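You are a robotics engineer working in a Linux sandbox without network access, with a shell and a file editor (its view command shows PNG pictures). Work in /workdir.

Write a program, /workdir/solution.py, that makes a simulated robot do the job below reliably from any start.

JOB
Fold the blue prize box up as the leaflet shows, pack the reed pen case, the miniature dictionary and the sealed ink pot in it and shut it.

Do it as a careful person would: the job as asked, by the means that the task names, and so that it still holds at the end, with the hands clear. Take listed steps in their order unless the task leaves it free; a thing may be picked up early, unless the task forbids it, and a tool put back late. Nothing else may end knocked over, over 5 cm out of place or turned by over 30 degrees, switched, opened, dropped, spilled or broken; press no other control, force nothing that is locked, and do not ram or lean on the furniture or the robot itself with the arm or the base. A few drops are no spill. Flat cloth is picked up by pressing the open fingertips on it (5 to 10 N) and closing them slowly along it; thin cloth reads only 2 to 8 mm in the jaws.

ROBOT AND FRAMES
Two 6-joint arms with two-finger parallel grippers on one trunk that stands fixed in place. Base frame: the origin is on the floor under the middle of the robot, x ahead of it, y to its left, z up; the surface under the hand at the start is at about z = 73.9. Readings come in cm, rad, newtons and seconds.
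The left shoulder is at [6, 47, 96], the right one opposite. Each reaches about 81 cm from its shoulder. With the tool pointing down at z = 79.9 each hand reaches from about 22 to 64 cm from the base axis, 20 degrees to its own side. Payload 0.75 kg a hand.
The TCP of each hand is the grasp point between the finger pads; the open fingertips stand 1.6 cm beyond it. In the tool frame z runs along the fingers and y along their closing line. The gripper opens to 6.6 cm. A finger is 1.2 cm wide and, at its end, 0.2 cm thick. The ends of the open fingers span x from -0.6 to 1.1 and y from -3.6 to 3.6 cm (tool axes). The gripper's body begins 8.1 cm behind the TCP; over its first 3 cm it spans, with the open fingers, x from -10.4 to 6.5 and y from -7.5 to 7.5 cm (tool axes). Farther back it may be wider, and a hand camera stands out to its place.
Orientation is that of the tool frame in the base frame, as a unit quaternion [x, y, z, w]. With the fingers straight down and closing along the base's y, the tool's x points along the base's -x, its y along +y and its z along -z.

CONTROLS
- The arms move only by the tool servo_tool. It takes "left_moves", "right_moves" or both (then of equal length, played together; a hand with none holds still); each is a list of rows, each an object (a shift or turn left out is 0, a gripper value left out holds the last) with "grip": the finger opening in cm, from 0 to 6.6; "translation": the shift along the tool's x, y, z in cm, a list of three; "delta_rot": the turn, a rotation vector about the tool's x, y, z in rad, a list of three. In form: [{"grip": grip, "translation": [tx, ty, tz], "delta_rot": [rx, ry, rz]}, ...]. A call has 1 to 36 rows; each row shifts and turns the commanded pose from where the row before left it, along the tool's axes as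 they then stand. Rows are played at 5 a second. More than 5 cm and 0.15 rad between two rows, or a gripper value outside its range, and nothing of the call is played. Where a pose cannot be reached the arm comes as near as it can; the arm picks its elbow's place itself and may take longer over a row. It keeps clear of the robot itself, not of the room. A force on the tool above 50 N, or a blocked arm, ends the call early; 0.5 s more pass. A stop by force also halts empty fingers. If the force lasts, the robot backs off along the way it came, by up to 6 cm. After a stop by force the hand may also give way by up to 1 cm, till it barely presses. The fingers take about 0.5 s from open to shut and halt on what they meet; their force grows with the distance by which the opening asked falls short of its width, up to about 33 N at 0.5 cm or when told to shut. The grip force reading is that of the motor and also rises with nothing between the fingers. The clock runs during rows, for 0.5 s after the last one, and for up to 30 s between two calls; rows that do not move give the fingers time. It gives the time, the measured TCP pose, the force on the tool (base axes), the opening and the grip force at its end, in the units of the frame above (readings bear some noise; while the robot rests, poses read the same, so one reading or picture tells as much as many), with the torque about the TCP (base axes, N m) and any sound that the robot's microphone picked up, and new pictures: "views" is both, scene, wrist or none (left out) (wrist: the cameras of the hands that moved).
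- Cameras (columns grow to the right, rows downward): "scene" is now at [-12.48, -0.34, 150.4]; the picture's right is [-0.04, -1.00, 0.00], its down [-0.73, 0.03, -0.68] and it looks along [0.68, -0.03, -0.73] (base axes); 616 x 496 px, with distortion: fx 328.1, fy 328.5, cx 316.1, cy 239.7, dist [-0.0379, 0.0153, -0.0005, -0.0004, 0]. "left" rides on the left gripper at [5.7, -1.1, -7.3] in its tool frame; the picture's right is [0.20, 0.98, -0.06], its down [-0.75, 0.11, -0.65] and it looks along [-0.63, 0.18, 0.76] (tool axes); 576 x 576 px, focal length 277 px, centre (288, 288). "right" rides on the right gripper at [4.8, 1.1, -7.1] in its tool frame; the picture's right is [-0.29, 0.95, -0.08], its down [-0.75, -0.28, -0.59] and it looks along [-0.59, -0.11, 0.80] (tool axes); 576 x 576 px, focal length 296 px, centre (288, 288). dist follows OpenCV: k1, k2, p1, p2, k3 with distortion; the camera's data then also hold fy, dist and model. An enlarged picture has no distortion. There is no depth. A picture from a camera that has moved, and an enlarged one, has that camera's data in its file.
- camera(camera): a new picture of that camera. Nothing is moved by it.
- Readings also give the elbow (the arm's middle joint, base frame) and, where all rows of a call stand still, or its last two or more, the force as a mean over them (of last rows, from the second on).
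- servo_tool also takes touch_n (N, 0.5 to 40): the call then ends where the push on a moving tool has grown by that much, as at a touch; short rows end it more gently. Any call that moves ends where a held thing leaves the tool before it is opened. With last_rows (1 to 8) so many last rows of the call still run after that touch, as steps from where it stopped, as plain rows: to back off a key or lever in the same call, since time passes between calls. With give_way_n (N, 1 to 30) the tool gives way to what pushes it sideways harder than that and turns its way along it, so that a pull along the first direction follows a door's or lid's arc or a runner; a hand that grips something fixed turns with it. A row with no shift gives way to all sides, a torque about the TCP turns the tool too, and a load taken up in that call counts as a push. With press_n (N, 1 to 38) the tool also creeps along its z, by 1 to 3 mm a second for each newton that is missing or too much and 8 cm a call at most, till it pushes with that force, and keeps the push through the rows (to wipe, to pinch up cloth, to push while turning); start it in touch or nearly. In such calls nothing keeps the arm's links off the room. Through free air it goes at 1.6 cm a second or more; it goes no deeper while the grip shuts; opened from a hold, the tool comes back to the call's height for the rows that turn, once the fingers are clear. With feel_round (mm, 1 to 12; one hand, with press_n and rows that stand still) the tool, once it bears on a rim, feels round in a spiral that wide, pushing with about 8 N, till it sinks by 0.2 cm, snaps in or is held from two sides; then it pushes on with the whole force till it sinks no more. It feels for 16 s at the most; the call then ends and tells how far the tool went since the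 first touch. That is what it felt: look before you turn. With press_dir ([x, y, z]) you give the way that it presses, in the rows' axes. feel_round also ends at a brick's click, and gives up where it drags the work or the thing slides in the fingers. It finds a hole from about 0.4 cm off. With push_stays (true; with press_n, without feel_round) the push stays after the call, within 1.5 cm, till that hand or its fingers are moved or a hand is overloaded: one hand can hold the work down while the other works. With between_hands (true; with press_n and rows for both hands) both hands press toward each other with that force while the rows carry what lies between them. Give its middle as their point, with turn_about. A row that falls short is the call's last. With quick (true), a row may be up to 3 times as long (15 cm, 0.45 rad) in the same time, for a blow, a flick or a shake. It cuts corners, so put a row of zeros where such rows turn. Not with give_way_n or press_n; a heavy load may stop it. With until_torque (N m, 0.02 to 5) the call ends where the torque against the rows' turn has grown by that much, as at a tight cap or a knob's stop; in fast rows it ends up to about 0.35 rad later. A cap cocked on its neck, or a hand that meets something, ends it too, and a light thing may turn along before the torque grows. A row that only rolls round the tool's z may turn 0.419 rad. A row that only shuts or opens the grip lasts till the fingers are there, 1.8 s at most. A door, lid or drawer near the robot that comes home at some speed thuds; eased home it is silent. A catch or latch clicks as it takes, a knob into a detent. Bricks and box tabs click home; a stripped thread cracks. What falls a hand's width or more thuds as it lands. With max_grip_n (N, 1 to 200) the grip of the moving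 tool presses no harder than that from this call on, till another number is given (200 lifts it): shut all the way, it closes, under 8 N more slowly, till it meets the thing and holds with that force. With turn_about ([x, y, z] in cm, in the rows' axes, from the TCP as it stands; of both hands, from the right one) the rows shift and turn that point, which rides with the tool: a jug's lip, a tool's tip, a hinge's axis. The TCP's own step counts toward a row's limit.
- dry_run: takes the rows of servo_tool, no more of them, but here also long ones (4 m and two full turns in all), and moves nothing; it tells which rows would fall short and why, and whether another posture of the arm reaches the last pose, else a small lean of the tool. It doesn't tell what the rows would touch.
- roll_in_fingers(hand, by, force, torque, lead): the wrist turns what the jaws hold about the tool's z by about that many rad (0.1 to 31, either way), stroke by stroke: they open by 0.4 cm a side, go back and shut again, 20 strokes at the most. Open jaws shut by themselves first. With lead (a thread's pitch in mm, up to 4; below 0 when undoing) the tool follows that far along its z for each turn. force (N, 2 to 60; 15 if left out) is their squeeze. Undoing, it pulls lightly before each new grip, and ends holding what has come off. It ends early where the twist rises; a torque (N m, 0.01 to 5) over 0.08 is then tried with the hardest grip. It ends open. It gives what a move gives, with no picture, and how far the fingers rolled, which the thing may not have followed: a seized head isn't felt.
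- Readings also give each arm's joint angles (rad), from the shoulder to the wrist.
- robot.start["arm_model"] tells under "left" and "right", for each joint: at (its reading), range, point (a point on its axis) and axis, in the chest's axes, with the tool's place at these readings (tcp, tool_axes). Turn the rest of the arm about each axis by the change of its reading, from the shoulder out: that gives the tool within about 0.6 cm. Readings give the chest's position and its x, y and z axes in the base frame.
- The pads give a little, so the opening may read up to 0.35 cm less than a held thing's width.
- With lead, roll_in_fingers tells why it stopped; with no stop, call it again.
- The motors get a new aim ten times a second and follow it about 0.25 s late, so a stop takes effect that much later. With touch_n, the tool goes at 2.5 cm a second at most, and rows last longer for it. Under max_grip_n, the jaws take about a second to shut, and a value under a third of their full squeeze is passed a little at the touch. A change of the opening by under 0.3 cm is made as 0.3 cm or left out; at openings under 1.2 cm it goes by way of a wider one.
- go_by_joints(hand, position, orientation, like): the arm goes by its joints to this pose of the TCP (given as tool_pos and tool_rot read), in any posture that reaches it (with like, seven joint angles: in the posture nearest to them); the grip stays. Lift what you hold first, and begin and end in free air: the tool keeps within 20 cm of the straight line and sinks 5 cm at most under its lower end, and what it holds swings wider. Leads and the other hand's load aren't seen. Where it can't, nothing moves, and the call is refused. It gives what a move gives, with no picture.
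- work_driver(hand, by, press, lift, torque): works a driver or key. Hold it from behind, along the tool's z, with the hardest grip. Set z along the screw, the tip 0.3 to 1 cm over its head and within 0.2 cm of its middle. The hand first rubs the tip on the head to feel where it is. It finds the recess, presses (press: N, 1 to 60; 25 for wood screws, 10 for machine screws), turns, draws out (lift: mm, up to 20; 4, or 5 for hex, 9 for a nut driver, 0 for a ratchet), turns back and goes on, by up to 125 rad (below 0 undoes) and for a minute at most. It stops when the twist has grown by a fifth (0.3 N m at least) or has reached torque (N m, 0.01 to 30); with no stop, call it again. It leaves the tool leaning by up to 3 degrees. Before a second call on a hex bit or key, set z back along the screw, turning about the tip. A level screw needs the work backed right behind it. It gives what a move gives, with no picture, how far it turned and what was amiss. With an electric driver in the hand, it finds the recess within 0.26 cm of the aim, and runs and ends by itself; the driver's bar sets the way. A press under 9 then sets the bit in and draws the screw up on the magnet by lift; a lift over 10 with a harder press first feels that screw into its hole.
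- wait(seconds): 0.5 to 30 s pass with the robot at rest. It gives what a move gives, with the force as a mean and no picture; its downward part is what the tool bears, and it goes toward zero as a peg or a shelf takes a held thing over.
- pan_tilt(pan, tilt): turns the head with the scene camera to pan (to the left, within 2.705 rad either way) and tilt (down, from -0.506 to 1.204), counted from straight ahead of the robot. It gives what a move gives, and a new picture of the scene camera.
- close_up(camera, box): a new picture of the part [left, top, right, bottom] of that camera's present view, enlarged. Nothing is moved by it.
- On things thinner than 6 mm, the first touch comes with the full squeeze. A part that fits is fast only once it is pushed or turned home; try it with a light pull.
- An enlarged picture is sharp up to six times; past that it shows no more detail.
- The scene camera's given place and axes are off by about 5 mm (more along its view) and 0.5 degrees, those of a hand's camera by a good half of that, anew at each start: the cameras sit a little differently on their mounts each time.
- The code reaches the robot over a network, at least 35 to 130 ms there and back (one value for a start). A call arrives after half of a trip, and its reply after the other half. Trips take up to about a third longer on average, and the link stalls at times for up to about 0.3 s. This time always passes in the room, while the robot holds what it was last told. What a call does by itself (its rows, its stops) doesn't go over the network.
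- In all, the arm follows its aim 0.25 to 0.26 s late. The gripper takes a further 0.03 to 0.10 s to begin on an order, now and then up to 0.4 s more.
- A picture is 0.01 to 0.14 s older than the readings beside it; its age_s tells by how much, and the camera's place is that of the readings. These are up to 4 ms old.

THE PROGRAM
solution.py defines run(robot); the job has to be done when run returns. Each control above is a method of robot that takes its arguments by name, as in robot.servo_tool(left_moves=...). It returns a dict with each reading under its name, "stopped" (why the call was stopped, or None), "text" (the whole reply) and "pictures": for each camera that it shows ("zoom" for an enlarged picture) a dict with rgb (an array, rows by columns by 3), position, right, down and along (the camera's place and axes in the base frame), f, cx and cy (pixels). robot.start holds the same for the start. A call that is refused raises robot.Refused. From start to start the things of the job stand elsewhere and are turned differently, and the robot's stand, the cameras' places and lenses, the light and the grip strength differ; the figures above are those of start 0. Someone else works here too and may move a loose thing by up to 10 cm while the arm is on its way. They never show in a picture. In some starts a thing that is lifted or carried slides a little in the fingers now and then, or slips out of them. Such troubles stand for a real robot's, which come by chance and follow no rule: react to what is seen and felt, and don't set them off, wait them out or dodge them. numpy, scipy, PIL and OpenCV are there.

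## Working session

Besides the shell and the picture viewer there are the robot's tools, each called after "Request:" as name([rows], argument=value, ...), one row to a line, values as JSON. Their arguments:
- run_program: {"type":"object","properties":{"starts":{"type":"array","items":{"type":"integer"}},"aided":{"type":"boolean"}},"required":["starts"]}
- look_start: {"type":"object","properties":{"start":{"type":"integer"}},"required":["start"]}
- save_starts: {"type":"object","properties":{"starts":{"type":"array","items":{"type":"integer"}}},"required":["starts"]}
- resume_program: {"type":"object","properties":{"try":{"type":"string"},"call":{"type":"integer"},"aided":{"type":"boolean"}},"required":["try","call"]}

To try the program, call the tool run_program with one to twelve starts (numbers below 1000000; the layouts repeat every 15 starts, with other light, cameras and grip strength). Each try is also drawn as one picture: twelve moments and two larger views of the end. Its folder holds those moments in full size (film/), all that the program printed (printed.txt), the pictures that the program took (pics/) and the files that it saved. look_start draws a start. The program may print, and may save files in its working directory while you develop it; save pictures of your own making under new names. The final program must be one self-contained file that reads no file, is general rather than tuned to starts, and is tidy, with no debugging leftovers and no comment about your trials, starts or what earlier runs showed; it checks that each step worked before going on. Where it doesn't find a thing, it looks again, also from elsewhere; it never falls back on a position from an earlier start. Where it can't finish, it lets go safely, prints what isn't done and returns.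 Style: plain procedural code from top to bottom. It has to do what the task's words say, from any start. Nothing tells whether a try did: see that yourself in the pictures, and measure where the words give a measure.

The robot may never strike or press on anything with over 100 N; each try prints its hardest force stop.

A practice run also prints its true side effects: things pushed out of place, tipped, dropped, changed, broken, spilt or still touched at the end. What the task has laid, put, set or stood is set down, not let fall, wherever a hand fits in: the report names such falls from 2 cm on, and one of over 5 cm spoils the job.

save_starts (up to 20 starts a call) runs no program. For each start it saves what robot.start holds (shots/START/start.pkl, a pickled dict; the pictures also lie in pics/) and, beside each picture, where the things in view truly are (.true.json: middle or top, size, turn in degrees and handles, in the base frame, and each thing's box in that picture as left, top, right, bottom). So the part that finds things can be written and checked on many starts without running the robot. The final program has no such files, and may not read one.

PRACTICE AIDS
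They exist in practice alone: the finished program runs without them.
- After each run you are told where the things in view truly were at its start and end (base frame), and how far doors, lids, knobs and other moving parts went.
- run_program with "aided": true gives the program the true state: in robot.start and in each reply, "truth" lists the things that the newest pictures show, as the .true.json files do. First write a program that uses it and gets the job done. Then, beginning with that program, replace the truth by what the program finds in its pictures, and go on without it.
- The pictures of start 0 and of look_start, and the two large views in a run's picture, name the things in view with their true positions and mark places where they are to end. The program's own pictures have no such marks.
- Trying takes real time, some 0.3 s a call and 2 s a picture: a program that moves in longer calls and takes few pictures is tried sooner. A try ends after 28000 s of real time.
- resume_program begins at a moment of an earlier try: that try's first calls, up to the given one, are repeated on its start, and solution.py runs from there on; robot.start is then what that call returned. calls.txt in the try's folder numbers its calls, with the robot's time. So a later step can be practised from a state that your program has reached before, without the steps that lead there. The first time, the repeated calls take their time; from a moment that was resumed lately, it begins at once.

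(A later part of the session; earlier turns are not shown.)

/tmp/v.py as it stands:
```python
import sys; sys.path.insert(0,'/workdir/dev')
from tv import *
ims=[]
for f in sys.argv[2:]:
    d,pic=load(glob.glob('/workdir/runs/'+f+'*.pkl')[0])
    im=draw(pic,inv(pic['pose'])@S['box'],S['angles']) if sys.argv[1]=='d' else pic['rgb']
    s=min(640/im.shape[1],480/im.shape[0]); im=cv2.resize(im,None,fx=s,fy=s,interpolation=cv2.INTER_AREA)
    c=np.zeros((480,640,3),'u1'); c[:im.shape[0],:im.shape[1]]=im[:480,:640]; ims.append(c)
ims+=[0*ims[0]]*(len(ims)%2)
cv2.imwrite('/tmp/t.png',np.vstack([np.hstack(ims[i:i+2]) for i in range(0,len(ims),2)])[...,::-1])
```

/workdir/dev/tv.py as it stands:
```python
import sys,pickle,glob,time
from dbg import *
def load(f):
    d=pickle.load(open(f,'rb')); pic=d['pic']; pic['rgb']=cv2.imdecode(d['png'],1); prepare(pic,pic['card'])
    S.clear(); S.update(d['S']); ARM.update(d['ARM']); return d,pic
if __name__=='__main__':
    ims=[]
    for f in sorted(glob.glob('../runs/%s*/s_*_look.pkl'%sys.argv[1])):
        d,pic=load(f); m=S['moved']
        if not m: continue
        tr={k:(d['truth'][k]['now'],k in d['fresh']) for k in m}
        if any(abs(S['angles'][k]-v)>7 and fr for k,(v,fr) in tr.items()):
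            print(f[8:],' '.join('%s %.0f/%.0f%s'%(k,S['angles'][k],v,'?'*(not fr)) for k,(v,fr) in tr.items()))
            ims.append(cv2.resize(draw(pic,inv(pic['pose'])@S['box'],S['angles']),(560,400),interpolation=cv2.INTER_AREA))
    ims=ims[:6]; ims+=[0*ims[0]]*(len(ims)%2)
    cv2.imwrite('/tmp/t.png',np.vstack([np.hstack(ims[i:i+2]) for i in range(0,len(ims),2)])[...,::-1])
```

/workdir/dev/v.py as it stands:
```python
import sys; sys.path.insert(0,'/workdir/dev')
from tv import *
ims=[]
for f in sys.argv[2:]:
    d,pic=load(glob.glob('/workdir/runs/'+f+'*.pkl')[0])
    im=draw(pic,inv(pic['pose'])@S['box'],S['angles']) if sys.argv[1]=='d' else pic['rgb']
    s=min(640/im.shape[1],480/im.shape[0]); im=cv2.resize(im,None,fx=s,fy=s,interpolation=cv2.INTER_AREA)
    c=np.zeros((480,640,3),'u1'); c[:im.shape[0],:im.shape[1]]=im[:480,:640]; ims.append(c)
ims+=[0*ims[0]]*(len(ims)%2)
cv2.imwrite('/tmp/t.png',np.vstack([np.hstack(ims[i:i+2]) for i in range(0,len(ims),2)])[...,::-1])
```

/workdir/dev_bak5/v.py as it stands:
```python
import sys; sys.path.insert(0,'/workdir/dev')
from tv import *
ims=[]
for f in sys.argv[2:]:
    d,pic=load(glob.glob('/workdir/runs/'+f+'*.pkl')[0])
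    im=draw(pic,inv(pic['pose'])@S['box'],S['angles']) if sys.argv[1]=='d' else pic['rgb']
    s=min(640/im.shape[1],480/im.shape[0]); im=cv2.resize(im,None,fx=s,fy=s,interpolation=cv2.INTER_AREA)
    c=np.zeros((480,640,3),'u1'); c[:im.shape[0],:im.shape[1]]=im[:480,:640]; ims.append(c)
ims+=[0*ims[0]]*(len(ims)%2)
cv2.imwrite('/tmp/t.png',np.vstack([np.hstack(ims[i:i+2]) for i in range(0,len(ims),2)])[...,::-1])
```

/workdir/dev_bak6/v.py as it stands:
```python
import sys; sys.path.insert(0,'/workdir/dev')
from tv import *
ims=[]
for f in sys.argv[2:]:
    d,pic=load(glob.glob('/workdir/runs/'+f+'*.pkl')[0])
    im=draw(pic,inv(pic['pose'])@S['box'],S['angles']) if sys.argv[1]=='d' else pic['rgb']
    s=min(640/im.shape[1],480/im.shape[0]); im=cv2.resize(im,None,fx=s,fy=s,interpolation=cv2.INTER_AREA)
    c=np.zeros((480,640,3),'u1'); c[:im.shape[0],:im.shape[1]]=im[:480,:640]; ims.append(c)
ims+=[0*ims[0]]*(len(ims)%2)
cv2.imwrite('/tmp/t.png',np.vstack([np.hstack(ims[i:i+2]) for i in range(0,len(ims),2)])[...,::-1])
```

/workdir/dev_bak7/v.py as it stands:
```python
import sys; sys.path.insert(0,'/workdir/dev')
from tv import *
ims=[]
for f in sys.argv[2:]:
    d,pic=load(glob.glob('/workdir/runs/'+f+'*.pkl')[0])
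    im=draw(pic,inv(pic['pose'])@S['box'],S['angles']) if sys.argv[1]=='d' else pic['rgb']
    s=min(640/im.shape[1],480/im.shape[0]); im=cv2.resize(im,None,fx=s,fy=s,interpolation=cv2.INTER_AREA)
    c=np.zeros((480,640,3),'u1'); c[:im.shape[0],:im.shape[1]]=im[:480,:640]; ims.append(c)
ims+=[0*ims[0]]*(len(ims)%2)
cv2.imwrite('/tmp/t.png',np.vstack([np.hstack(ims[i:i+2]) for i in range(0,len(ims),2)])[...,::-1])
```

Request:
run_program(starts=[83,84,85,86,87,88,89,90], aided=true)

```text
start 83: the program ran to its end; ended at 1114 s after 538 calls; force stops 0; side effects: none; picture: runs/109_start83/film.png
truly, at the start (base frame, cm): blue prize box middle [47.6, -10.0, 73.1], turned 17.0 degrees; reed pen case middle [47.5, 34.0, 74.1], turned -17.0 degrees; blue prize box inside top [47.5, -9.8, 73.3], turned 17.0 degrees; miniature dictionary middle [66.7, -18.4, 74.4], turned -54.0 degrees; sealed ink pot middle [54.6, -28.8, 74.6], turned -79.0 degrees; blue prize box left lid wing middle [33.2, 3.9, 73.1], turned to 0.0 degrees (shut 90.0, open 0.0); blue prize box lid middle [42.7, 6.4, 73.1], turned to -0.0 degrees (shut 90.0, open 0.0); blue prize box lid flap middle [40.5, 14.0, 73.1], turned to 0.0 degrees (shut 90.0, open 0.0); blue prize box left front ear middle [39.8, -21.7, 73.1], turned to -0.0 degrees (shut 90.0, open 0.0); blue prize box left back ear middle [34.7, -4.6, 73.1], turned to 0.0 degrees (shut 90.0, open 0.0); blue prize box left side middle [37.2, -13.1, 73.1], turned to 0.0 degrees (shut 90.0, open 0.0); blue prize box back wall middle [45.1, -1.5, 73.1], turned to -0.0 degrees (shut 90.0, open 0.0); blue prize box right lid wing middle [52.0, 9.5, 73.1], turned to 0.0 degrees (shut 90.0, open 0.0); blue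 prize box front wall middle [50.1, -18.4, 73.1], turned to -0.0 degrees (shut 90.0, open 0.0); blue prize box wall top middle [50.8, -20.8, 73.1], turned to -0.0 degrees (shut 90.0, open 0.0); blue prize box inner wall middle [51.5, -23.2, 73.1], turned to 0.0 degrees (shut 90.0, open 0.0)
truly, at the end (base frame, cm): blue prize box middle [40.1, -5.9, 73.1], turned 1.0 degrees; reed pen case middle [40.4, -1.8, 74.4], turned 1.0 degrees; blue prize box wall top middle [40.2, -12.3, 77.5], turned to 83.0 degrees (shut 90.0, open 0.0); blue prize box left front ear middle [34.2, -12.4, 75.3], turned to 89.5 degrees (shut 90.0, open 0.0); blue prize box front wall middle [40.2, -12.6, 75.3], turned to 89.3 degrees (shut 90.0, open 0.0); blue prize box inner wall middle [40.2, -11.9, 75.4], turned to 96.0 degrees (shut 90.0, open 0.0); blue prize box lid flap middle [40.2, -11.5, 75.5], turned to 85.6 degrees (shut 90.0, open 0.0); wooden spindle middle [52.0, -76.0, 81.5], turned -116.0 degrees; blue prize box left side middle [31.4, -6.1, 75.3], turned to 89.2 degrees (shut 90.0, open 0.0); blue prize box left lid wing middle [32.1, -5.6, 75.7], turned to 99.5 degrees (shut 90.0, open 0.0)
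truly, parts that move: blue prize box left lid wing turns from 90 (shut) to 0 (open) degrees: 0 at the start, 0 to 169.1 on the way, 99.5 at the end; blue prize box lid turns from 90 (shut) to 0 (open) degrees: -0 at the start, -0 to 93.9 on the way, 93.9 at the end; blue prize box lid flap turns from 90 (shut) to 0 (open) degrees: 0 at the start, -8.7 to 100.4 on the way, 85.6 at the end; blue prize box left front ear turns from 90 (shut) to 0 (open) degrees: -0 at the start, -27.9 to 147.5 on the way, 89.5 at the end; blue prize box left back ear turns from 90 (shut) to 0 (open) degrees: 0 at the start, -27.9 to 145.4 on the way, 91.1 at the end; blue prize box left side turns from 90 (shut) to 0 (open) degrees: 0 at the start, 0 to 146.4 on the way, 89.2 at the end; blue prize box back wall turns from 90 (shut) to 0 (open) degrees: -0 at the start, -0.5 to 90.6 on the way, 88.5 at the end; blue prize box right lid wing turns from 90 (shut) to 0 (open) degrees: 0 at the start, 0 to 169.8 on the way, 99 at the end
make room sealed ink pot: it is no longer there
failed start_fold far 169
failed fold_wing far_wing 363
failed fold_wing near_wing 409
The box is folded, packed and shut.

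start 84: the program ran to its end; ended at 935 s after 469 calls; force stops 0; side effects: none; picture: runs/109_start84/film.png
truly, at the start (base frame, cm): blue prize box middle [49.0, -7.7, 74.9], turned 4.0 degrees; reed pen case middle [56.9, 27.8, 75.9], turned -32.0 degrees; blue prize box inside top [48.9, -7.5, 75.1], turned 4.0 degrees; miniature dictionary middle [56.7, -33.8, 76.1], turned -91.0 degrees; sealed ink pot middle [30.9, -35.5, 76.4], turned -85.0 degrees; blue prize box left lid wing middle [37.9, 8.9, 74.9], turned to 0.0 degrees (shut 90.0, open 0.0); blue prize box left back ear middle [37.5, 0.2, 74.9], turned to 0.0 degrees (shut 90.0, open 0.0); blue prize box left front ear middle [38.8, -17.5, 74.9], turned to -0.0 degrees (shut 90.0, open 0.0); blue prize box lid middle [47.7, 9.4, 74.9], turned to -0.0 degrees (shut 90.0, open 0.0); blue prize box back wall middle [48.3, 1.1, 74.9], turned to -0.0 degrees (shut 90.0, open 0.0); blue prize box lid flap middle [47.1, 17.2, 74.9], turned to 0.0 degrees (shut 90.0, open 0.0); blue prize box left side middle [38.2, -8.5, 74.9], turned to 0.0 degrees (shut 90.0, open 0.0); blue prize box inner wall middle [50.0, -21.4, 74.9], turned to 0.0 degrees (shut 90.0, open 0.0); blue prize box wall top middle [49.8, -19.0, 74.9], turned to -0.0 degrees (shut 90.0, open 0.0); blue prize box front wall middle [49.6, -16.5, 74.9], turned to -0.0 degrees (shut 90.0, open 0.0); blue prize box right lid wing middle [57.4, 10.4, 74.9], turned to 0.0 degrees (shut 90.0, open 0.0)
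truly, at the end (base frame, cm): blue prize box middle [40.0, -6.5, 74.9], turned 1.0 degrees; reed pen case middle [40.4, -1.9, 76.2], turned 0.0 degrees; blue prize box inside top [40.0, -6.4, 75.1], turned 1.0 degrees; blue prize box wall top middle [40.1, -12.9, 79.3], turned to 82.3 degrees (shut 90.0, open 0.0); blue prize box front wall middle [40.1, -13.2, 77.1], turned to 89.4 degrees (shut 90.0, open 0.0); blue prize box inner wall middle [40.1, -12.5, 77.2], turned to 96.6 degrees (shut 90.0, open 0.0); blue prize box lid flap middle [40.1, -12.0, 76.9], turned to 83.8 degrees (shut 90.0, open 0.0); blue prize box left side middle [31.3, -6.7, 77.1], turned to 89.7 degrees (shut 90.0, open 0.0); blue prize box left lid wing middle [31.9, -6.2, 77.3], turned to 94.9 degrees (shut 90.0, open 0.0); blue prize box lid middle [39.9, -5.8, 78.9], turned to 95.7 degrees (shut 90.0, open 0.0)
truly, parts that move: blue prize box left lid wing turns from 90 (shut) to 0 (open) degrees: 0 at the start, 0 to 161 on the way, 94.9 at the end; blue prize box left back ear turns from 90 (shut) to 0 (open) degrees: 0 at the start, -27.5 to 145.9 on the way, 89.9 at the end; blue prize box left front ear turns from 90 (shut) to 0 (open) degrees: -0 at the start, -27.5 to 146.1 on the way, 89.5 at the end; blue prize box lid turns from 90 (shut) to 0 (open) degrees: -0 at the start, -0.4 to 95.7 on the way, 95.7 at the end; blue prize box back wall turns from 90 (shut) to 0 (open) degrees: -0 at the start, -0.4 to 90.6 on the way, 87.6 at the end; blue prize box lid flap turns from 90 (shut) to 0 (open) degrees: 0 at the start, -8.7 to 97.9 on the way, 83.8 at the end; blue prize box left side turns from 90 (shut) to 0 (open) degrees: 0 at the start, 0 to 145.9 on the way,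 89.7 at the end; blue prize box inner wall turns from 90 (shut) to 0 (open) degrees: 0 at the start, 0 to 121.9 on the way, 96.6 at the end
The box is folded, packed and shut.

start 85: the program ran to its end; ended at 1011 s after 522 calls; force stops 0; side effects: none; picture: runs/109_start85/film.png
truly, at the start (base frame, cm): blue prize box middle [42.3, -16.5, 74.7], turned -9.0 degrees; reed pen case middle [52.0, 20.1, 75.7], turned -10.0 degrees; blue prize box inside top [42.3, -16.4, 74.9], turned -9.0 degrees; miniature dictionary middle [60.5, -35.7, 75.9], turned -59.0 degrees; sealed ink pot middle [34.9, -35.2, 76.2], turned -122.0 degrees; blue prize box left lid wing middle [35.3, 2.2, 74.7], turned to 0.0 degrees (shut 90.0, open 0.0); blue prize box inner wall middle [40.2, -30.1, 74.7], turned to 0.0 degrees (shut 90.0, open 0.0); blue prize box wall top middle [40.6, -27.7, 74.7], turned to -0.0 degrees (shut 90.0, open 0.0); blue prize box left back ear middle [33.0, -6.2, 74.7], turned to 0.0 degrees (shut 90.0, open 0.0); blue prize box lid middle [44.9, 0.4, 74.7], turned to -0.0 degrees (shut 90.0, open 0.0); blue prize box front wall middle [40.9, -25.2, 74.7], turned to -0.0 degrees (shut 90.0, open 0.0); blue prize box right front ear middle [51.6, -27.1, 74.7], turned to -0.0 degrees (shut 90.0, open 0.0); blue prize box lid flap middle [46.2, 8.2, 74.7], turned to 0.0 degrees (shut 90.0, open 0.0); blue prize box back wall middle [43.7, -7.8, 74.7], turned to -0.0 degrees (shut 90.0, open 0.0); blue prize box left side middle [31.6, -14.9, 74.7], turned to 0.0 degrees (shut 90.0, open 0.0); blue prize box left front ear middle [30.2, -23.8, 74.7], turned to -0.0 degrees (shut 90.0, open 0.0)
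truly, at the end (base frame, cm): blue prize box middle [39.1, -5.9, 74.7], turned -1.0 degrees; reed pen case middle [39.5, -1.6, 76.0], turned -1.0 degrees; blue prize box inside top [39.1, -5.7, 74.9], turned -1.0 degrees; blue prize box wall top middle [39.0, -12.3, 79.1], turned to 81.5 degrees (shut 90.0, open 0.0); blue prize box left front ear middle [33.0, -12.1, 76.9], turned to 89.5 degrees (shut 90.0, open 0.0); blue prize box front wall middle [39.0, -12.6, 76.9], turned to 89.4 degrees (shut 90.0, open 0.0); blue prize box inner wall middle [39.0, -11.9, 77.0], turned to 97.4 degrees (shut 90.0, open 0.0); blue prize box lid flap middle [39.0, -11.4, 76.8], turned to 84.5 degrees (shut 90.0, open 0.0); blue prize box left side middle [30.4, -5.7, 76.9], turned to 89.5 degrees (shut 90.0, open 0.0); blue prize box left lid wing middle [30.9, -5.3, 77.2], turned to 88.3 degrees (shut 90.0, open 0.0); blue prize box lid middle [39.1, -5.2, 78.8], turned to 95.1 degrees (shut 90.0, open 0.0)
truly, parts that move: blue prize box left lid wing turns from 90 (shut) to 0 (open) degrees: 0 at the start, 0 to 157.7 on the way, 88.3 at the end; blue prize box inner wall turns from 90 (shut) to 0 (open) degrees: 0 at the start, 0 to 124.2 on the way, 97.4 at the end; blue prize box wall top turns from 90 (shut) to 0 (open) degrees: -0 at the start, -0 to 87.2 on the way, 81.5 at the end; blue prize box left back ear turns from 90 (shut) to 0 (open) degrees: 0 at the start, -34.3 to 147.8 on the way, 90.7 at the end; blue prize box lid turns from 90 (shut) to 0 (open) degrees: -0 at the start, -0.1 to 95.1 on the way, 95.1 at the end; blue prize box front wall turns from 90 (shut) to 0 (open) degrees: -0 at the start, -0.1 to 90.7 on the way, 89.4 at the end; blue prize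 box right front ear turns from 90 (shut) to 0 (open) degrees: -0 at the start, -11.5 to 148.8 on the way, 89.5 at the end; blue prize box lid flap turns from 90 (shut) to 0 (open) degrees: 0 at the start, -10.7 to 100.9 on the way, 84.5 at the end
make room reed pen case: the grip has missed
The box is folded, packed and shut.

start 86: the program ran to its end; ended at 1127 s after 527 calls; force stops 0; side effects: none; picture: runs/109_start86/film.png
truly, at the start (base frame, cm): blue prize box middle [39.3, -10.8, 73.3], turned -1.0 degrees; reed pen case middle [55.5, 33.7, 74.2], turned -16.0 degrees; blue prize box inside top [39.3, -10.7, 73.4], turned -1.0 degrees; miniature dictionary middle [52.6, -32.3, 74.4], turned -119.0 degrees; sealed ink pot middle [35.8, -39.3, 74.7], turned -78.0 degrees; blue prize box inner wall middle [39.0, -24.6, 73.3], turned to 0.0 degrees (shut 90.0, open 0.0); blue prize box wall top middle [39.1, -22.1, 73.3], turned to -0.0 degrees (shut 90.0, open 0.0); blue prize box front wall middle [39.1, -19.7, 73.3], turned to -0.0 degrees (shut 90.0, open 0.0); blue prize box right front ear middle [49.9, -20.1, 73.3], turned to -0.0 degrees (shut 90.0, open 0.0); blue prize box left front ear middle [28.3, -19.7, 73.3], turned to -0.0 degrees (shut 90.0, open 0.0); blue prize box left lid wing middle [29.8, 6.7, 73.3], turned to 0.0 degrees (shut 90.0, open 0.0); blue prize box left back ear middle [28.7, -1.9, 73.3], turned to 0.0 degrees (shut 90.0, open 0.0); blue prize box lid middle [39.6, 6.3, 73.3], turned to -0.0 degrees (shut 90.0, open 0.0); blue prize box back wall middle [39.5, -2.0, 73.3], turned to -0.0 degrees (shut 90.0, open 0.0); blue prize box right side middle [50.1, -11.0, 73.3], turned to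 0.0 degrees (shut 90.0, open 0.0); blue prize box left side middle [28.5, -10.6, 73.3], turned to 0.0 degrees (shut 90.0, open 0.0)
truly, at the end (base frame, cm): blue prize box middle [39.8, -7.6, 73.3], turned 0.0 degrees; reed pen case middle [39.5, -2.9, 74.5], turned 0.0 degrees; blue prize box inside top [39.8, -7.5, 73.4], turned 0.0 degrees; blue prize box wall top middle [39.9, -14.0, 77.6], turned to 81.8 degrees (shut 90.0, open 0.0); blue prize box front wall middle [39.9, -14.3, 75.4], turned to 89.4 degrees (shut 90.0, open 0.0); blue prize box inner wall middle [39.9, -13.6, 75.6], turned to 97.1 degrees (shut 90.0, open 0.0); blue prize box lid flap middle [39.9, -13.1, 75.2], turned to 83.8 degrees (shut 90.0, open 0.0); wooden spindle middle [38.5, -79.5, 81.2], turned -125.0 degrees; blue prize box left side middle [31.2, -7.7, 75.4], turned to 89.7 degrees (shut 90.0, open 0.0); blue prize box left lid wing middle [31.9, -7.2, 75.6], turned to 99.3 degrees (shut 90.0, open 0.0); blue prize box lid middle [39.8, -6.9, 77.2], turned to 95.7 degrees (shut 90.0, open 0.0)
truly, parts that move: blue prize box inner wall turns from 90 (shut) to 0 (open) degrees: 0 at the start, 0 to 124.2 on the way, 97.1 at the end; blue prize box wall top turns from 90 (shut) to 0 (open) degrees: -0 at the start, -0 to 86.6 on the way, 81.8 at the end; blue prize box front wall turns from 90 (shut) to 0 (open) degrees: -0 at the start, -0.1 to 90.7 on the way, 89.4 at the end; blue prize box right front ear turns from 90 (shut) to 0 (open) degrees: -0 at the start, -30.9 to 149.8 on the way, 89.5 at the end; blue prize box left front ear turns from 90 (shut) to 0 (open) degrees: -0 at the start, -27.9 to 146.7 on the way, 89.5 at the end; blue prize box left lid wing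 turns from 90 (shut) to 0 (open) degrees: 0 at the start, 0 to 168.2 on the way, 99.3 at the end; blue prize box left back ear turns from 90 (shut) to 0 (open) degrees: 0 at the start, -27.9 to 144.6 on the way, 89.6 at the end; blue prize box lid turns from 90 (shut) to 0 (open) degrees: -0 at the start, -0.2 to 95.7 on the way, 95.7 at the end
failed fold_wall near 149
failed fold_wall far 173
failed fold_wing far_wing 334
failed fold_wing far_wing 352
failed fold_wing near_wing 394
The box is folded, packed and shut.

start 87: the program ran to its end; ended at 1074 s after 529 calls; force stops 1, the hardest at 50 N; side effects: none; picture: runs/109_start87/film.png
truly, at the start (base frame, cm): blue prize box middle [43.8, -19.6, 74.0], turned -2.0 degrees; reed pen case middle [56.4, 27.9, 74.9], turned -46.0 degrees; blue prize box inside top [43.8, -19.5, 74.1], turned -2.0 degrees; miniature dictionary middle [46.6, -39.7, 75.0], turned -80.0 degrees; sealed ink pot middle [36.0, -38.6, 75.4], turned -124.0 degrees; blue prize box inner wall middle [43.2, -33.4, 74.0], turned to 0.0 degrees (shut 90.0, open 0.0); blue prize box wall top middle [43.3, -30.9, 74.0], turned to -0.0 degrees (shut 90.0, open 0.0); blue prize box front wall middle [43.4, -28.4, 74.0], turned to -0.0 degrees (shut 90.0, open 0.0); blue prize box right front ear middle [54.2, -29.1, 74.0], turned to -0.0 degrees (shut 90.0, open 0.0); blue prize box left front ear middle [32.6, -28.2, 74.0], turned to -0.0 degrees (shut 90.0, open 0.0); blue prize box left lid wing middle [34.7, -1.8, 74.0], turned to 0.0 degrees (shut 90.0, open 0.0); blue prize box left back ear middle [33.4, -10.4, 74.0], turned to 0.0 degrees (shut 90.0, open 0.0); blue prize box right side middle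 [54.6, -20.1, 74.0], turned to 0.0 degrees (shut 90.0, open 0.0); blue prize box left side middle [33.0, -19.2, 74.0], turned to 0.0 degrees (shut 90.0, open 0.0); blue prize box lid middle [44.5, -2.5, 74.0], turned to -0.0 degrees (shut 90.0, open 0.0); blue prize box lid flap middle [44.8, 5.3, 74.0], turned to 0.0 degrees (shut 90.0, open 0.0)
truly, at the end (base frame, cm): blue prize box middle [38.6, -6.4, 74.0], turned 3.0 degrees; reed pen case middle [38.4, -1.8, 75.2], turned 2.0 degrees; blue prize box inside top [38.6, -6.2, 74.1], turned 3.0 degrees; blue prize box wall top middle [39.0, -12.7, 78.3], turned to 85.5 degrees (shut 90.0, open 0.0); blue prize box left front ear middle [33.0, -13.0, 76.1], turned to 89.5 degrees (shut 90.0, open 0.0); blue prize box front wall middle [39.0, -13.0, 76.1], turned to 89.3 degrees (shut 90.0, open 0.0); blue prize box inner wall middle [38.9, -12.3, 76.2], turned to 93.6 degrees (shut 90.0, open 0.0); blue prize box lid flap middle [38.9, -11.9, 75.9], turned to 83.8 degrees (shut 90.0, open 0.0); blue prize box left side middle [29.9, -6.9, 76.1], turned to 89.8 degrees (shut 90.0, open 0.0); blue prize box left lid wing middle [30.5, -6.3, 76.3], turned to 93.3 degrees (shut 90.0, open 0.0); blue prize box lid middle [38.5, -5.7, 77.9], turned to 95.7 degrees (shut 90.0, open 0.0)
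truly, parts that move: blue prize box inner wall turns from 90 (shut) to 0 (open) degrees: 0 at the start, 0 to 121.9 on the way, 93.6 at the end; blue prize box wall top turns from 90 (shut) to 0 (open) degrees: -0 at the start, -0 to 89.4 on the way, 85.5 at the end; blue prize box front wall turns from 90 (shut) to 0 (open) degrees: -0 at the start, -0.1 to 90.7 on the way, 89.3 at the end; blue prize box right front ear turns from 90 (shut) to 0 (open) degrees: -0 at the start, -18.8 to 147 on the way, 89.5 at the end; blue prize box left front ear turns from 90 (shut) to 0 (open) degrees: -0 at the start, -11.2 to 148.3 on the way, 89.5 at the end; blue prize box left lid wing turns from 90 (shut) to 0 (open) degrees: 0 at the start, 0 to 157.8 on the way, 93.3 at the end; blue prize box left back ear turns from 90 (shut) to 0 (open) degrees: 0 at the start, -11.2 to 144.4 on the way, 89.5 at the end; blue prize box right side turns from 90 (shut) to 0 (open) degrees: 0 at the start, 0 to 142.7 on the way, 89.7 at the end
start fold far: stopped in row 1 (right hand): the force on the tool passed its limit at 50 N (the readings are from after the stop); the commanded pose is now the measured one
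failed fold_wing far_wing 348
The box is folded, packed and shut.

start 88: the program ran to its end; ended at 1034 s after 508 calls; force stops 0; side effects: none; picture: runs/109_start88/film.png
truly, at the start (base frame, cm): blue prize box middle [37.5, -15.6, 75.0], turned -1.0 degrees; reed pen case middle [50.6, 20.1, 76.0], turned -26.0 degrees; blue prize box inside top [37.5, -15.4, 75.2], turned -1.0 degrees; miniature dictionary middle [44.6, -38.6, 76.2], turned -111.0 degrees; sealed ink pot middle [32.4, -35.3, 76.7], turned -62.0 degrees; blue prize box lid middle [37.8, 1.6, 75.0], turned to -0.0 degrees (shut 90.0, open 0.0); blue prize box left lid wing middle [28.0, 2.0, 75.0], turned to 0.0 degrees (shut 90.0, open 0.0); blue prize box lid flap middle [37.9, 9.4, 75.0], turned to 0.0 degrees (shut 90.0, open 0.0); blue prize box back wall middle [37.7, -6.7, 75.0], turned to -0.0 degrees (shut 90.0, open 0.0); blue prize box left back ear middle [26.9, -6.6, 75.0], turned to 0.0 degrees (shut 90.0, open 0.0); blue prize box right lid wing middle [47.6, 1.7, 75.0], turned to 0.0 degrees (shut 90.0, open 0.0); blue prize box right back ear middle [48.5, -7.0, 75.0], turned to 0.0 degrees (shut 90.0, open 0.0); blue prize box left side middle [26.7, -15.4, 75.0], turned to 0.0 degrees (shut 90.0, open 0.0); blue prize box right side middle [48.3, -15.7, 75.0], turned to 0.0 degrees (shut 90.0, open 0.0); blue prize box front wall middle [37.4, -24.4, 75.0], turned to -0.0 degrees (shut 90.0, open 0.0); blue prize box left front ear middle [26.6, -24.4, 75.0], turned to -0.0 degrees (shut 90.0, open 0.0)
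truly, at the end (base frame, cm): blue prize box middle [39.2, -5.7, 75.0], turned 0.0 degrees; reed pen case middle [39.4, -1.3, 76.3], turned 0.0 degrees; blue prize box inside top [39.2, -5.5, 75.2], turned 0.0 degrees; blue prize box wall top middle [39.2, -12.0, 79.4], turned to 80.8 degrees (shut 90.0, open 0.0); blue prize box left front ear middle [33.2, -12.0, 77.2], turned to 89.5 degrees (shut 90.0, open 0.0); blue prize box front wall middle [39.2, -12.4, 77.2], turned to 89.4 degrees (shut 90.0, open 0.0); blue prize box inner wall middle [39.2, -11.7, 77.3], turned to 98.2 degrees (shut 90.0, open 0.0); blue prize box lid flap middle [39.2, -11.2, 77.1], turned to 84.3 degrees (shut 90.0, open 0.0); blue prize box left side middle [30.5, -5.7, 77.2], turned to 89.7 degrees (shut 90.0, open 0.0); blue prize box left lid wing middle [31.1, -5.2, 77.4], turned to 93.0 degrees (shut 90.0, open 0.0); blue prize box lid middle [39.2, -5.0, 79.1], turned to 95.3 degrees (shut 90.0, open 0.0)
truly, parts that move: blue prize box lid turns from 90 (shut) to 0 (open) degrees: -0 at the start, -0.2 to 95.3 on the way, 95.3 at the end; blue prize box left lid wing turns from 90 (shut) to 0 (open) degrees: 0 at the start, 0 to 159.4 on the way, 93 at the end; blue prize box lid flap turns from 90 (shut) to 0 (open) degrees: 0 at the start, -9.1 to 102.1 on the way, 84.3 at the end; blue prize box back wall turns from 90 (shut) to 0 (open) degrees: -0 at the start, -0.6 to 90.6 on the way, 88.1 at the end; blue prize box left back ear turns from 90 (shut) to 0 (open) degrees: 0 at the start, -9.3 to 147.1 on the way, 90.7 at the end; blue prize box right lid wing turns from 90 (shut) to 0 (open) degrees: 0 at the start, 0 to 172 on the way, 101.8 at the end; blue prize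 box right back ear turns from 90 (shut) to 0 (open) degrees: 0 at the start, -10.9 to 147.4 on the way, 90.6 at the end; blue prize box left side turns from 90 (shut) to 0 (open) degrees: 0 at the start, 0 to 138.6 on the way, 89.7 at the end
failed fold_wing far_wing 337
The box is folded, packed and shut.

start 89: the program ran to its end; ended at 1057 s after 506 calls; force stops 0; side effects: none; picture: runs/109_start89/film.png
truly, at the start (base frame, cm): blue prize box middle [45.2, 6.4, 73.2], turned 16.0 degrees; reed pen case middle [38.4, 48.3, 74.2], turned -32.0 degrees; blue prize box inside top [45.2, 6.5, 73.4], turned 16.0 degrees; miniature dictionary middle [61.3, -4.9, 74.4], turned -68.0 degrees; sealed ink pot middle [40.0, -21.0, 74.9], turned -70.0 degrees; blue prize box lid middle [40.5, 22.8, 73.2], turned to -0.0 degrees (shut 90.0, open 0.0); blue prize box left front ear middle [37.3, -5.3, 73.2], turned to -0.0 degrees (shut 90.0, open 0.0); blue prize box left lid wing middle [31.0, 20.4, 73.2], turned to 0.0 degrees (shut 90.0, open 0.0); blue prize box back wall middle [42.8, 14.9, 73.2], turned to -0.0 degrees (shut 90.0, open 0.0); blue prize box left back ear middle [32.4, 11.8, 73.2], turned to 0.0 degrees (shut 90.0, open 0.0); blue prize box left side middle [34.8, 3.4, 73.2], turned to 0.0 degrees (shut 90.0, open 0.0); blue prize box lid flap middle [38.4, 30.4, 73.2], turned to 0.0 degrees (shut 90.0, open 0.0); blue prize box right lid wing middle [49.9, 25.8, 73.2], turned to 0.0 degrees (shut 90.0, open 0.0); blue prize box front wall middle [47.6, -2.1, 73.2], turned to -0.0 degrees (shut 90.0, open 0.0); blue prize box wall top middle [48.3, -4.5, 73.2], turned to -0.0 degrees (shut 90.0, open 0.0);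 blue prize box inner wall middle [49.0, -6.9, 73.2], turned to 0.0 degrees (shut 90.0, open 0.0)
truly, at the end (base frame, cm): blue prize box middle [39.0, -5.0, 73.2], turned 0.0 degrees; reed pen case middle [39.0, -0.8, 74.5], turned 0.0 degrees; blue prize box inside top [39.0, -4.9, 73.4], turned 0.0 degrees; wooden spindle middle [41.8, -60.8, 81.9], turned -71.0 degrees; wooden spindle middle [43.2, -64.9, 81.9], turned -71.0 degrees; wooden spindle middle [44.6, -69.1, 81.9], turned -71.0 degrees; drilled block middle [43.9, -67.0, 75.2], turned -71.0 degrees; wooden spindle middle [46.1, -73.3, 81.9], turned -71.0 degrees; blue prize box wall top middle [39.0, -11.4, 77.6], turned to 84.0 degrees (shut 90.0, open 0.0); blue prize box left front ear middle [33.1, -11.3, 75.4], turned to 89.5 degrees (shut 90.0, open 0.0); blue prize box front wall middle [39.0, -11.7, 75.4], turned to 89.3 degrees (shut 90.0, open 0.0); leaflet middle [66.0, 35.9, 86.4], turned -85.0 degrees; blue prize box inner wall middle [39.0, -11.0, 75.5], turned to 95.0 degrees (shut 90.0, open 0.0); blue prize box lid flap middle [39.0, -10.5, 75.3], turned to 84.3 degrees (shut 90.0, open 0.0)
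truly, parts that move: blue prize box lid turns from 90 (shut) to 0 (open) degrees: -0 at the start, -0.8 to 95.2 on the way, 95.2 at the end; blue prize box left front ear turns from 90 (shut) to 0 (open) degrees: -0 at the start, -24.3 to 149.6 on the way, 89.5 at the end; blue prize box left lid wing turns from 90 (shut) to 0 (open) degrees: 0 at the start, 0 to 168.5 on the way, 97.9 at the end; blue prize box back wall turns from 90 (shut) to 0 (open) degrees: -0 at the start, -0.5 to 90.6 on the way, 89.2 at the end; blue prize box left back ear turns from 90 (shut) to 0 (open) degrees: 0 at the start, -24.2 to 147.7 on the way, 92.2 at the end; blue prize box left side turns from 90 (shut) to 0 (open) degrees: 0 at the start, 0 to 144.7 on the way, 89.5 at the end; blue prize box lid flap turns from 90 (shut) to 0 (open) degrees: 0 at the start, -6.5 to 101.5 on the way, 84.3 at the end; blue prize box right lid wing turns from 90 (shut) to 0 (open) degrees: 0 at the start, 0 to 155.8 on the way, 88.4 at the end
failed fold_wing near_wing 370
The box is folded, packed and shut.

start 90: the program ran to its end; ended at 1000 s after 495 calls; force stops 0; side effects: none; picture: runs/109_start90/film.png
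truly, at the start (base frame, cm): blue prize box middle [42.5, -12.3, 74.0], turned 2.0 degrees; reed pen case middle [42.8, 24.4, 75.0], turned -2.0 degrees; blue prize box inside top [42.5, -12.2, 74.2], turned 2.0 degrees; miniature dictionary middle [56.5, -37.8, 75.1], turned -62.0 degrees; sealed ink pot middle [36.2, -35.0, 75.5], turned -133.0 degrees; blue prize box left lid wing middle [32.1, 4.7, 74.0], turned to 0.0 degrees (shut 90.0, open 0.0); blue prize box left front ear middle [32.0, -21.7, 74.0], turned to -0.0 degrees (shut 90.0, open 0.0); blue prize box left back ear middle [31.4, -3.9, 74.0], turned to 0.0 degrees (shut 90.0, open 0.0); blue prize box inner wall middle [43.0, -26.1, 74.0], turned to 0.0 degrees (shut 90.0, open 0.0); blue prize box wall top middle [42.9, -23.6, 74.0], turned to -0.0 degrees (shut 90.0, open 0.0); blue prize box lid middle [41.9, 4.8, 74.0], turned to -0.0 degrees (shut 90.0, open 0.0); blue prize box front wall middle [42.8, -21.2, 74.0], turned to -0.0 degrees (shut 90.0, open 0.0); blue prize box back wall middle [42.2, -3.5, 74.0], turned to -0.0 degrees (shut 90.0, open 0.0); blue prize box lid flap middle [41.7, 12.6, 74.0], turned to 0.0 degrees (shut 90.0, open 0.0); blue prize box left side middle [31.7, -12.7, 74.0], turned to 0.0 degrees (shut 90.0, open 0.0); blue prize box right lid wing middle [51.7, 5.4, 74.0], turned to 0.0 degrees (shut 90.0, open 0.0)
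truly, at the end (base frame, cm): blue prize box middle [38.9, -6.6, 74.0], turned 1.0 degrees; reed pen case middle [39.1, -1.8, 75.3], turned 1.0 degrees; blue prize box inside top [38.9, -6.4, 74.2], turned 1.0 degrees; blue prize box wall top middle [39.1, -12.9, 78.4], turned to 82.1 degrees (shut 90.0, open 0.0); blue prize box left front ear middle [33.1, -13.0, 76.2], turned to 89.5 degrees (shut 90.0, open 0.0); blue prize box front wall middle [39.1, -13.3, 76.2], turned to 89.4 degrees (shut 90.0, open 0.0); blue prize box inner wall middle [39.1, -12.6, 76.3], turned to 96.9 degrees (shut 90.0, open 0.0); blue prize box lid flap middle [39.0, -12.1, 76.0], turned to 84.2 degrees (shut 90.0, open 0.0); blue prize box left side middle [30.3, -6.7, 76.2], turned to 89.6 degrees (shut 90.0, open 0.0); blue prize box left lid wing middle [30.9, -6.2, 76.4], turned to 94.2 degrees (shut 90.0, open 0.0); blue prize box lid middle [38.9, -5.9, 78.0], turned to 95.3 degrees (shut 90.0, open 0.0)
truly, parts that move: blue prize box left lid wing turns from 90 (shut) to 0 (open) degrees: 0 at the start, 0 to 159.1 on the way, 94.2 at the end; blue prize box left front ear turns from 90 (shut) to 0 (open) degrees: -0 at the start, -28.8 to 148.1 on the way, 89.5 at the end; blue prize box left back ear turns from 90 (shut) to 0 (open) degrees: 0 at the start, -28.7 to 144.6 on the way, 89.4 at the end; blue prize box inner wall turns from 90 (shut) to 0 (open) degrees: 0 at the start, 0 to 126.1 on the way, 96.9 at the end; blue prize box wall top turns from 90 (shut) to 0 (open) degrees: -0 at the start, -0 to 86.1 on the way, 82.1 at the end; blue prize box lid turns from 90 (shut) to 0 (open) degrees: -0 at the start, -0.2 to 95.3 on the way, 95.3 at the end; blue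 prize box front wall turns from 90 (shut) to 0 (open) degrees: -0 at the start, -0.1 to 91.7 on the way, 89.4 at the end; blue prize box back wall turns from 90 (shut) to 0 (open) degrees: -0 at the start, -0.5 to 90.6 on the way, 87.3 at the end
make room sealed ink pot: the grip has missed
failed fold_wing far_wing 333
The box is folded, packed and shut.
```

```bash
cd /workdir && cp -r dev dev_bak8; for r in runs/109_*; do echo "--- $r"; awk '/^== 19/,/^== 26/' $r/log.txt | grep -E "held #|FAILED|ERROR|stopped" | sed -E 's/\[[-0-9., ]+\] -?[0-9.]+//; s/ +held #[0-9]+//; s/.*stopped in row ([0-9]+).*/st\1/' | tr '\n' '|'; echo; done; grep -h -B7 -A2 "grip has missed" runs/109_start85/log.txt runs/109_start90/log.txt | cut -c1-200; grep -B5 -A8 "no longer" runs/109_start83/log.txt | cut -c1-160; grep -B4 -A3 "ERROR start_fold" runs/109_start87/log.txt | cut -c1-200
```

```text
--- runs/109_start83
 back=88 lid=8  4| back=40 far_wing=127 flap=-8 lid=2  | back=46 far_wing=139 lid=3  |   FAILED fold_wing far_wing| back=53 far_wing=170  | flap=-5 lid=4 near_wing=128  | lid=4 near_wing=134  |   FAILED fold_wing near_wing| near_wing=169  | far_wing=100 flap=100 lid=3 near_wing=101  |
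--- runs/109_start84
 back=89 lid=8  3| back=42 far_wing=127 flap=-8  | back=50 far_wing=159  | near_wing=126  | near_wing=161  | far_wing=94 flap=98 lid=3 near_wing=96  |
--- runs/109_start85
 back=88 inner=96 lid=8 top=85  5| back=42 far_wing=126 flap=-4  |st30|st1| back=49 far_wing=160  | flap=-11 lid=4 near_wing=128  |st7|st21|st4| near_wing=158  | far_wing=95 flap=101 lid=3 near_wing=88  |
--- runs/109_start86
 back=88 lid=8  3| back=41 far_wing=127 flap=-10 lid=3  | back=47 far_wing=138 lid=3  |   FAILED fold_wing far_wing|st30| back=52 far_wing=168  |   FAILED fold_wing far_wing| back=51  | flap=-3 lid=5 near_wing=128  | lid=5 near_wing=137  |   FAILED fold_wing near_wing| lid=3 near_wing=168  | far_wing=100 flap=102 lid=3 near_wing=100  |
--- runs/109_start87
 back=87 inner=93 lid=8 top=88  4| back=39 far_wing=126 flap=-5 lid=2  | back=43 far_wing=133 lid=4  |   FAILED fold_wing far_wing| back=48 far_wing=169 lid=2  | flap=-6 lid=6 near_wing=128  | near_wing=158  | far_wing=100 flap=101 lid=3 near_wing=94  |
--- runs/109_start88
 back=87 lid=8  3| far_wing=126 flap=-9  | back=43 far_wing=121 lid=4  |   FAILED fold_wing far_wing|st30| back=49 far_wing=172  | lid=7 near_wing=127  |st24| near_wing=159  | far_wing=103 flap=102 lid=3 near_wing=93  |
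--- runs/109_start89
 back=86 lid=8  6| back=39 far_wing=127 flap=-6  | back=47 far_wing=156  | flap=-3 lid=4 near_wing=127  | lid=7  |   FAILED fold_wing near_wing| near_wing=168  | far_wing=88 flap=102 lid=3 near_wing=100  |
--- runs/109_start90
 back=87 inner=95 lid=8  5| back=41 far_wing=126 flap=-7 lid=2  | back=46 far_wing=137 lid=4  |   FAILED fold_wing far_wing|st30|st1| back=51 far_wing=170  | flap=-4 lid=4 near_wing=127  |st30| near_wing=159  | far_wing=101 flap=102 lid=3 near_wing=95  |
   see #36 scene dictionary [4] [ 60.7 -35.9] [ 21.  -16.2  -0.2] [7.8 5.  2.5] err [0.1 0. ] 0
   see #36 scene pot [] 
   see #36 scene pot [67] [ 34.6 -34.8] [ -5.  -19.3  -0.2] [3.2 3.7 2. ] err [-0.4  0.4] 6
   see #37 scene pot [54] [ 34.9 -35. ] [ -4.6 -19.4  -0.1] [3.6 3.8 2. ] err [-0.1  0.2] -1
== 4 make_room case #37 t47 real 43
   see #38 scene case [2] [52.5 20.1] [ 4.  37.8 -0.2] [13.6  2.7  2.2] err [-0.   0.1] -0
   see #42 left case [1] [52.1 20.2] [ 3.6 37.8 -0.2] [13.8  2.8  2.2] err [-0.5  0.2] 0
   ERROR make_room case the grip has missed
    left goal [ 3.56 37.79  0.85] at [ 3.64 37.69  0.77] push [0. 0. 0.] F [-6.6, 4.5, 1.4] w 0.0 11.8
   let_go widths 0.0 6.59
--
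   THING case [42.8, 24.4, 75.0] -> [43.1, 30.4, 75.0] 0.0 0
   see #56 scene case [12] [43.6 31.2] [ 2.1 42.8 -0.2] [13.8  2.6  2.1] err [0.2 0.2] 0
== 5 make_room dictionary #56 t76 real 61
   see #57 scene dictionary [12] [ 57.8 -37. ] [ 13.2 -26.   -0.1] [8.4 5.3 2.4] err [-0. -0.] -0
== 6 make_room pot #57 t76 real 61
   see #58 scene pot [8] [ 37.2 -34.2] [ -7.3 -22.2  -0.1] [3.5 3.7 2. ] err [-0.3  0.2] 0
   see #62 right pot [31] [ 37.5 -34.2] [ -6.9 -22.3  -0.2] [3.8 3.2 1.8] err [0.1 0.2] 0
   ERROR make_room pot the grip has missed
    right goal [ -6.95 -22.26   0.84] at [ -6.8  -22.15   0.89] push [0. 0. 0.] F [-3.5, 0.2, 1.9] w 0.03 0.1
   let_go widths 6.57 0.03
   see #70 scene dictionary [10] [ 51.3 -36.6] [ -3.3 -27.2  -0.2] [7.7 4.9 2.5] err [ 0.1 -0.1] 1
== 6 make_room pot #70 t94 real 75
   see #71 scene pot [74, 607] [ 53.3 -28.1] [  1.  -19.5  -0.2] [3.3 3.5 1.8] err [-0.5  0.4] -3
   THING pot [54.6, -28.8, 74.6] -> [64.1, -30.8, 74.6] -79.0 0
   see #75 right pot [328] [ 61.  -31.1] [  7.6 -24.6  -0.2] [3.5 3.5 1.9] err [-2.3 -0.6] -9
   ERROR make_room pot it is no longer there
    right goal [ -0.61 -19.25   6.61] at [ -0.73 -19.28   6.44] push [0. 0. 0.] F [-5.7, -3.5, 1.2] w 6.6 0.0
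   let_go widths 6.6 6.6
   look #79 d0.0 s0.86 (46.9 -9.6 16.3)   
== 6 make_room pot #79 t107 real 84
   see #80 scene pot [98] [ 63.  -30.5] [  9.6 -24.5  -0.2] [3.1 3.7 1. ] err [-0.3  0. ] -5
   see #82 scene pot [] 
   see #82 scene pot [584, 2620] [23.7  6.5] [-17.7  22.   -0.1] [7.8 3.5 2. ] err [-39.6  37. ] -5
   see #83 scene pot [] 
== 10 start_fold far #122 t204 real 177
   look #124 d0.0 s0.87 (40.8 -9.0 0.1)   
   look #130 d0.0 s0.88 (40.8 -9.0 0.1)   
   [136 222s] stopped in row 1 (right hand): the force on the tool passed its limit at 50 N (the readings are from after the
   ERROR start_fold far stopped in row 1 (right hand): the force on the tool passed its limit at 50 N (the readings are from after the stop); the commanded pose is now the measured one
    right goal [ 9.86 -5.09  0.11] at [ 9.86 -5.09  0.11] push [0. 0. 0.] F [-1.3, 0.2, 6.9] w 5.11 1.4
   let_go widths 6.59 5.11
   look #141 d1.5 s0.86 (39.5 -8.5 -2.0)   
```

```bash
cd /workdir && for r in runs/109_*; do awk '/^== 19/,/^== 26/' $r/log.txt | grep -oE "EST.*" | sed 's/EST //; s/_wing//' | tr '\n' '|'; echo; done; grep -A3 "^== 21" runs/109_start86/log.txt | grep -c . ; grep "#352" runs/109_start86/log.txt; sed -n '/grip has missed/,+12p' runs/109_start85/log.txt | cut -c1-150;  sed -n '/grip has missed/,+9p' runs/109_start90/log.txt | grep THING; cd dev; python3 v.py d 109_start86/s_352; cat v.py | tail -3
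```

```text
far 74/127?|far 78/139?|far 99/170?|back 47/44 lid -4/0 near 75/128?|back 48/44 lid -4/0 near 77/134?|near 101/169?|
far 75/127?|far 93/159?|back 43/40 lid -4/0 near 74/126?|back 47/45 lid -3/-0 near 95/161?|
far 74/126?|far 94/160?|near 75/128?|back 48/44 lid -4/0 near 88/158?|back 46/43 lid -3/1|
far 74/127?|far 77/138?|far 84/168?|far 100/168?|near 75/128?|lid -2/1 near 78/137?|lid -2/0 near 100/168?|
far 73/126?|far 77/133?|far 100/169?|back 42/40 lid -3/0 near 75/128?|back 47/44 lid -4/-0 near 93/158?|lid -2/0|
far 73/126?|far 74/121?|far 102/172?|back 44/42 lid -3/1 near 75/127?|lid -2/1 near 93/159?|lid -2/1|
far 74/127?|far 88/156?|near 75/127?|near 74/126?|back 46/43 lid -3/0 near 100/168?|
far 74/126?|far 75/137?|far 101/170?|lid -2/0 near 75/127?|near 95/159?|
14
   look #352 d0.2 s0.85 (39.5 -2.0 13.8) back=44  EST far_wing 84/168?
== 21 fold_wing far_wing #352 t732 real 836
   ERROR make_room case the grip has missed
    left goal [ 3.56 37.79  0.85] at [ 3.64 37.69  0.77] push [0. 0. 0.] F [-6.6, 4.5, 1.4] w 0.0 11.8
   let_go widths 0.0 6.59
   THING case [52.0, 20.1, 75.7] -> [60.5, 15.5, 75.7] -10.0 0
   look #51 d0.0 s0.88 (42.5 -16.6 -9.2)   
== 4 make_room case #51 t72 real 58
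   see #52 scene case [3] [61.  15.5] [13.1 34.6 -0.2] [13.7  2.7  2.2] err [-0.   0.2] 0
   see #54 scene case [11] [61.  15.5] [13.1 34.6 -0.2] [13.5  2.5  2.1] err [0.  0.2] -0
   see #54 scene case [12] [61.  15.5] [13.1 34.6 -0.2] [13.5  2.6  2.1] err [-0.   0.2] 0
   see #55 scene case [3] [60.9 15.5] [13.1 34.6 -0.2] [13.7  2.7  2.2] err [-0.   0.2] 0
   CHECK 57 {'left far': -3.6}
   see #58 left case [17] [60.5 15.7] [12.6 34.7 -0.2] [13.8  2.7  2.2] err [-0.5  0.4] 0
   CHECK 59 {'left far': -4.1}
   THING pot [36.2, -35.0, 75.5] -> [29.9, -33.9, 75.5] -132.0 0
    c=np.zeros((480,640,3),'u1'); c[:im.shape[0],:im.shape[1]]=im[:480,:640]; ims.append(c)
ims+=[0*ims[0]]*(len(ims)%2)
cv2.imwrite('/tmp/t.png',np.vstack([np.hstack(ims[i:i+2]) for i in range(0,len(ims),2)])[...,::-1])
```

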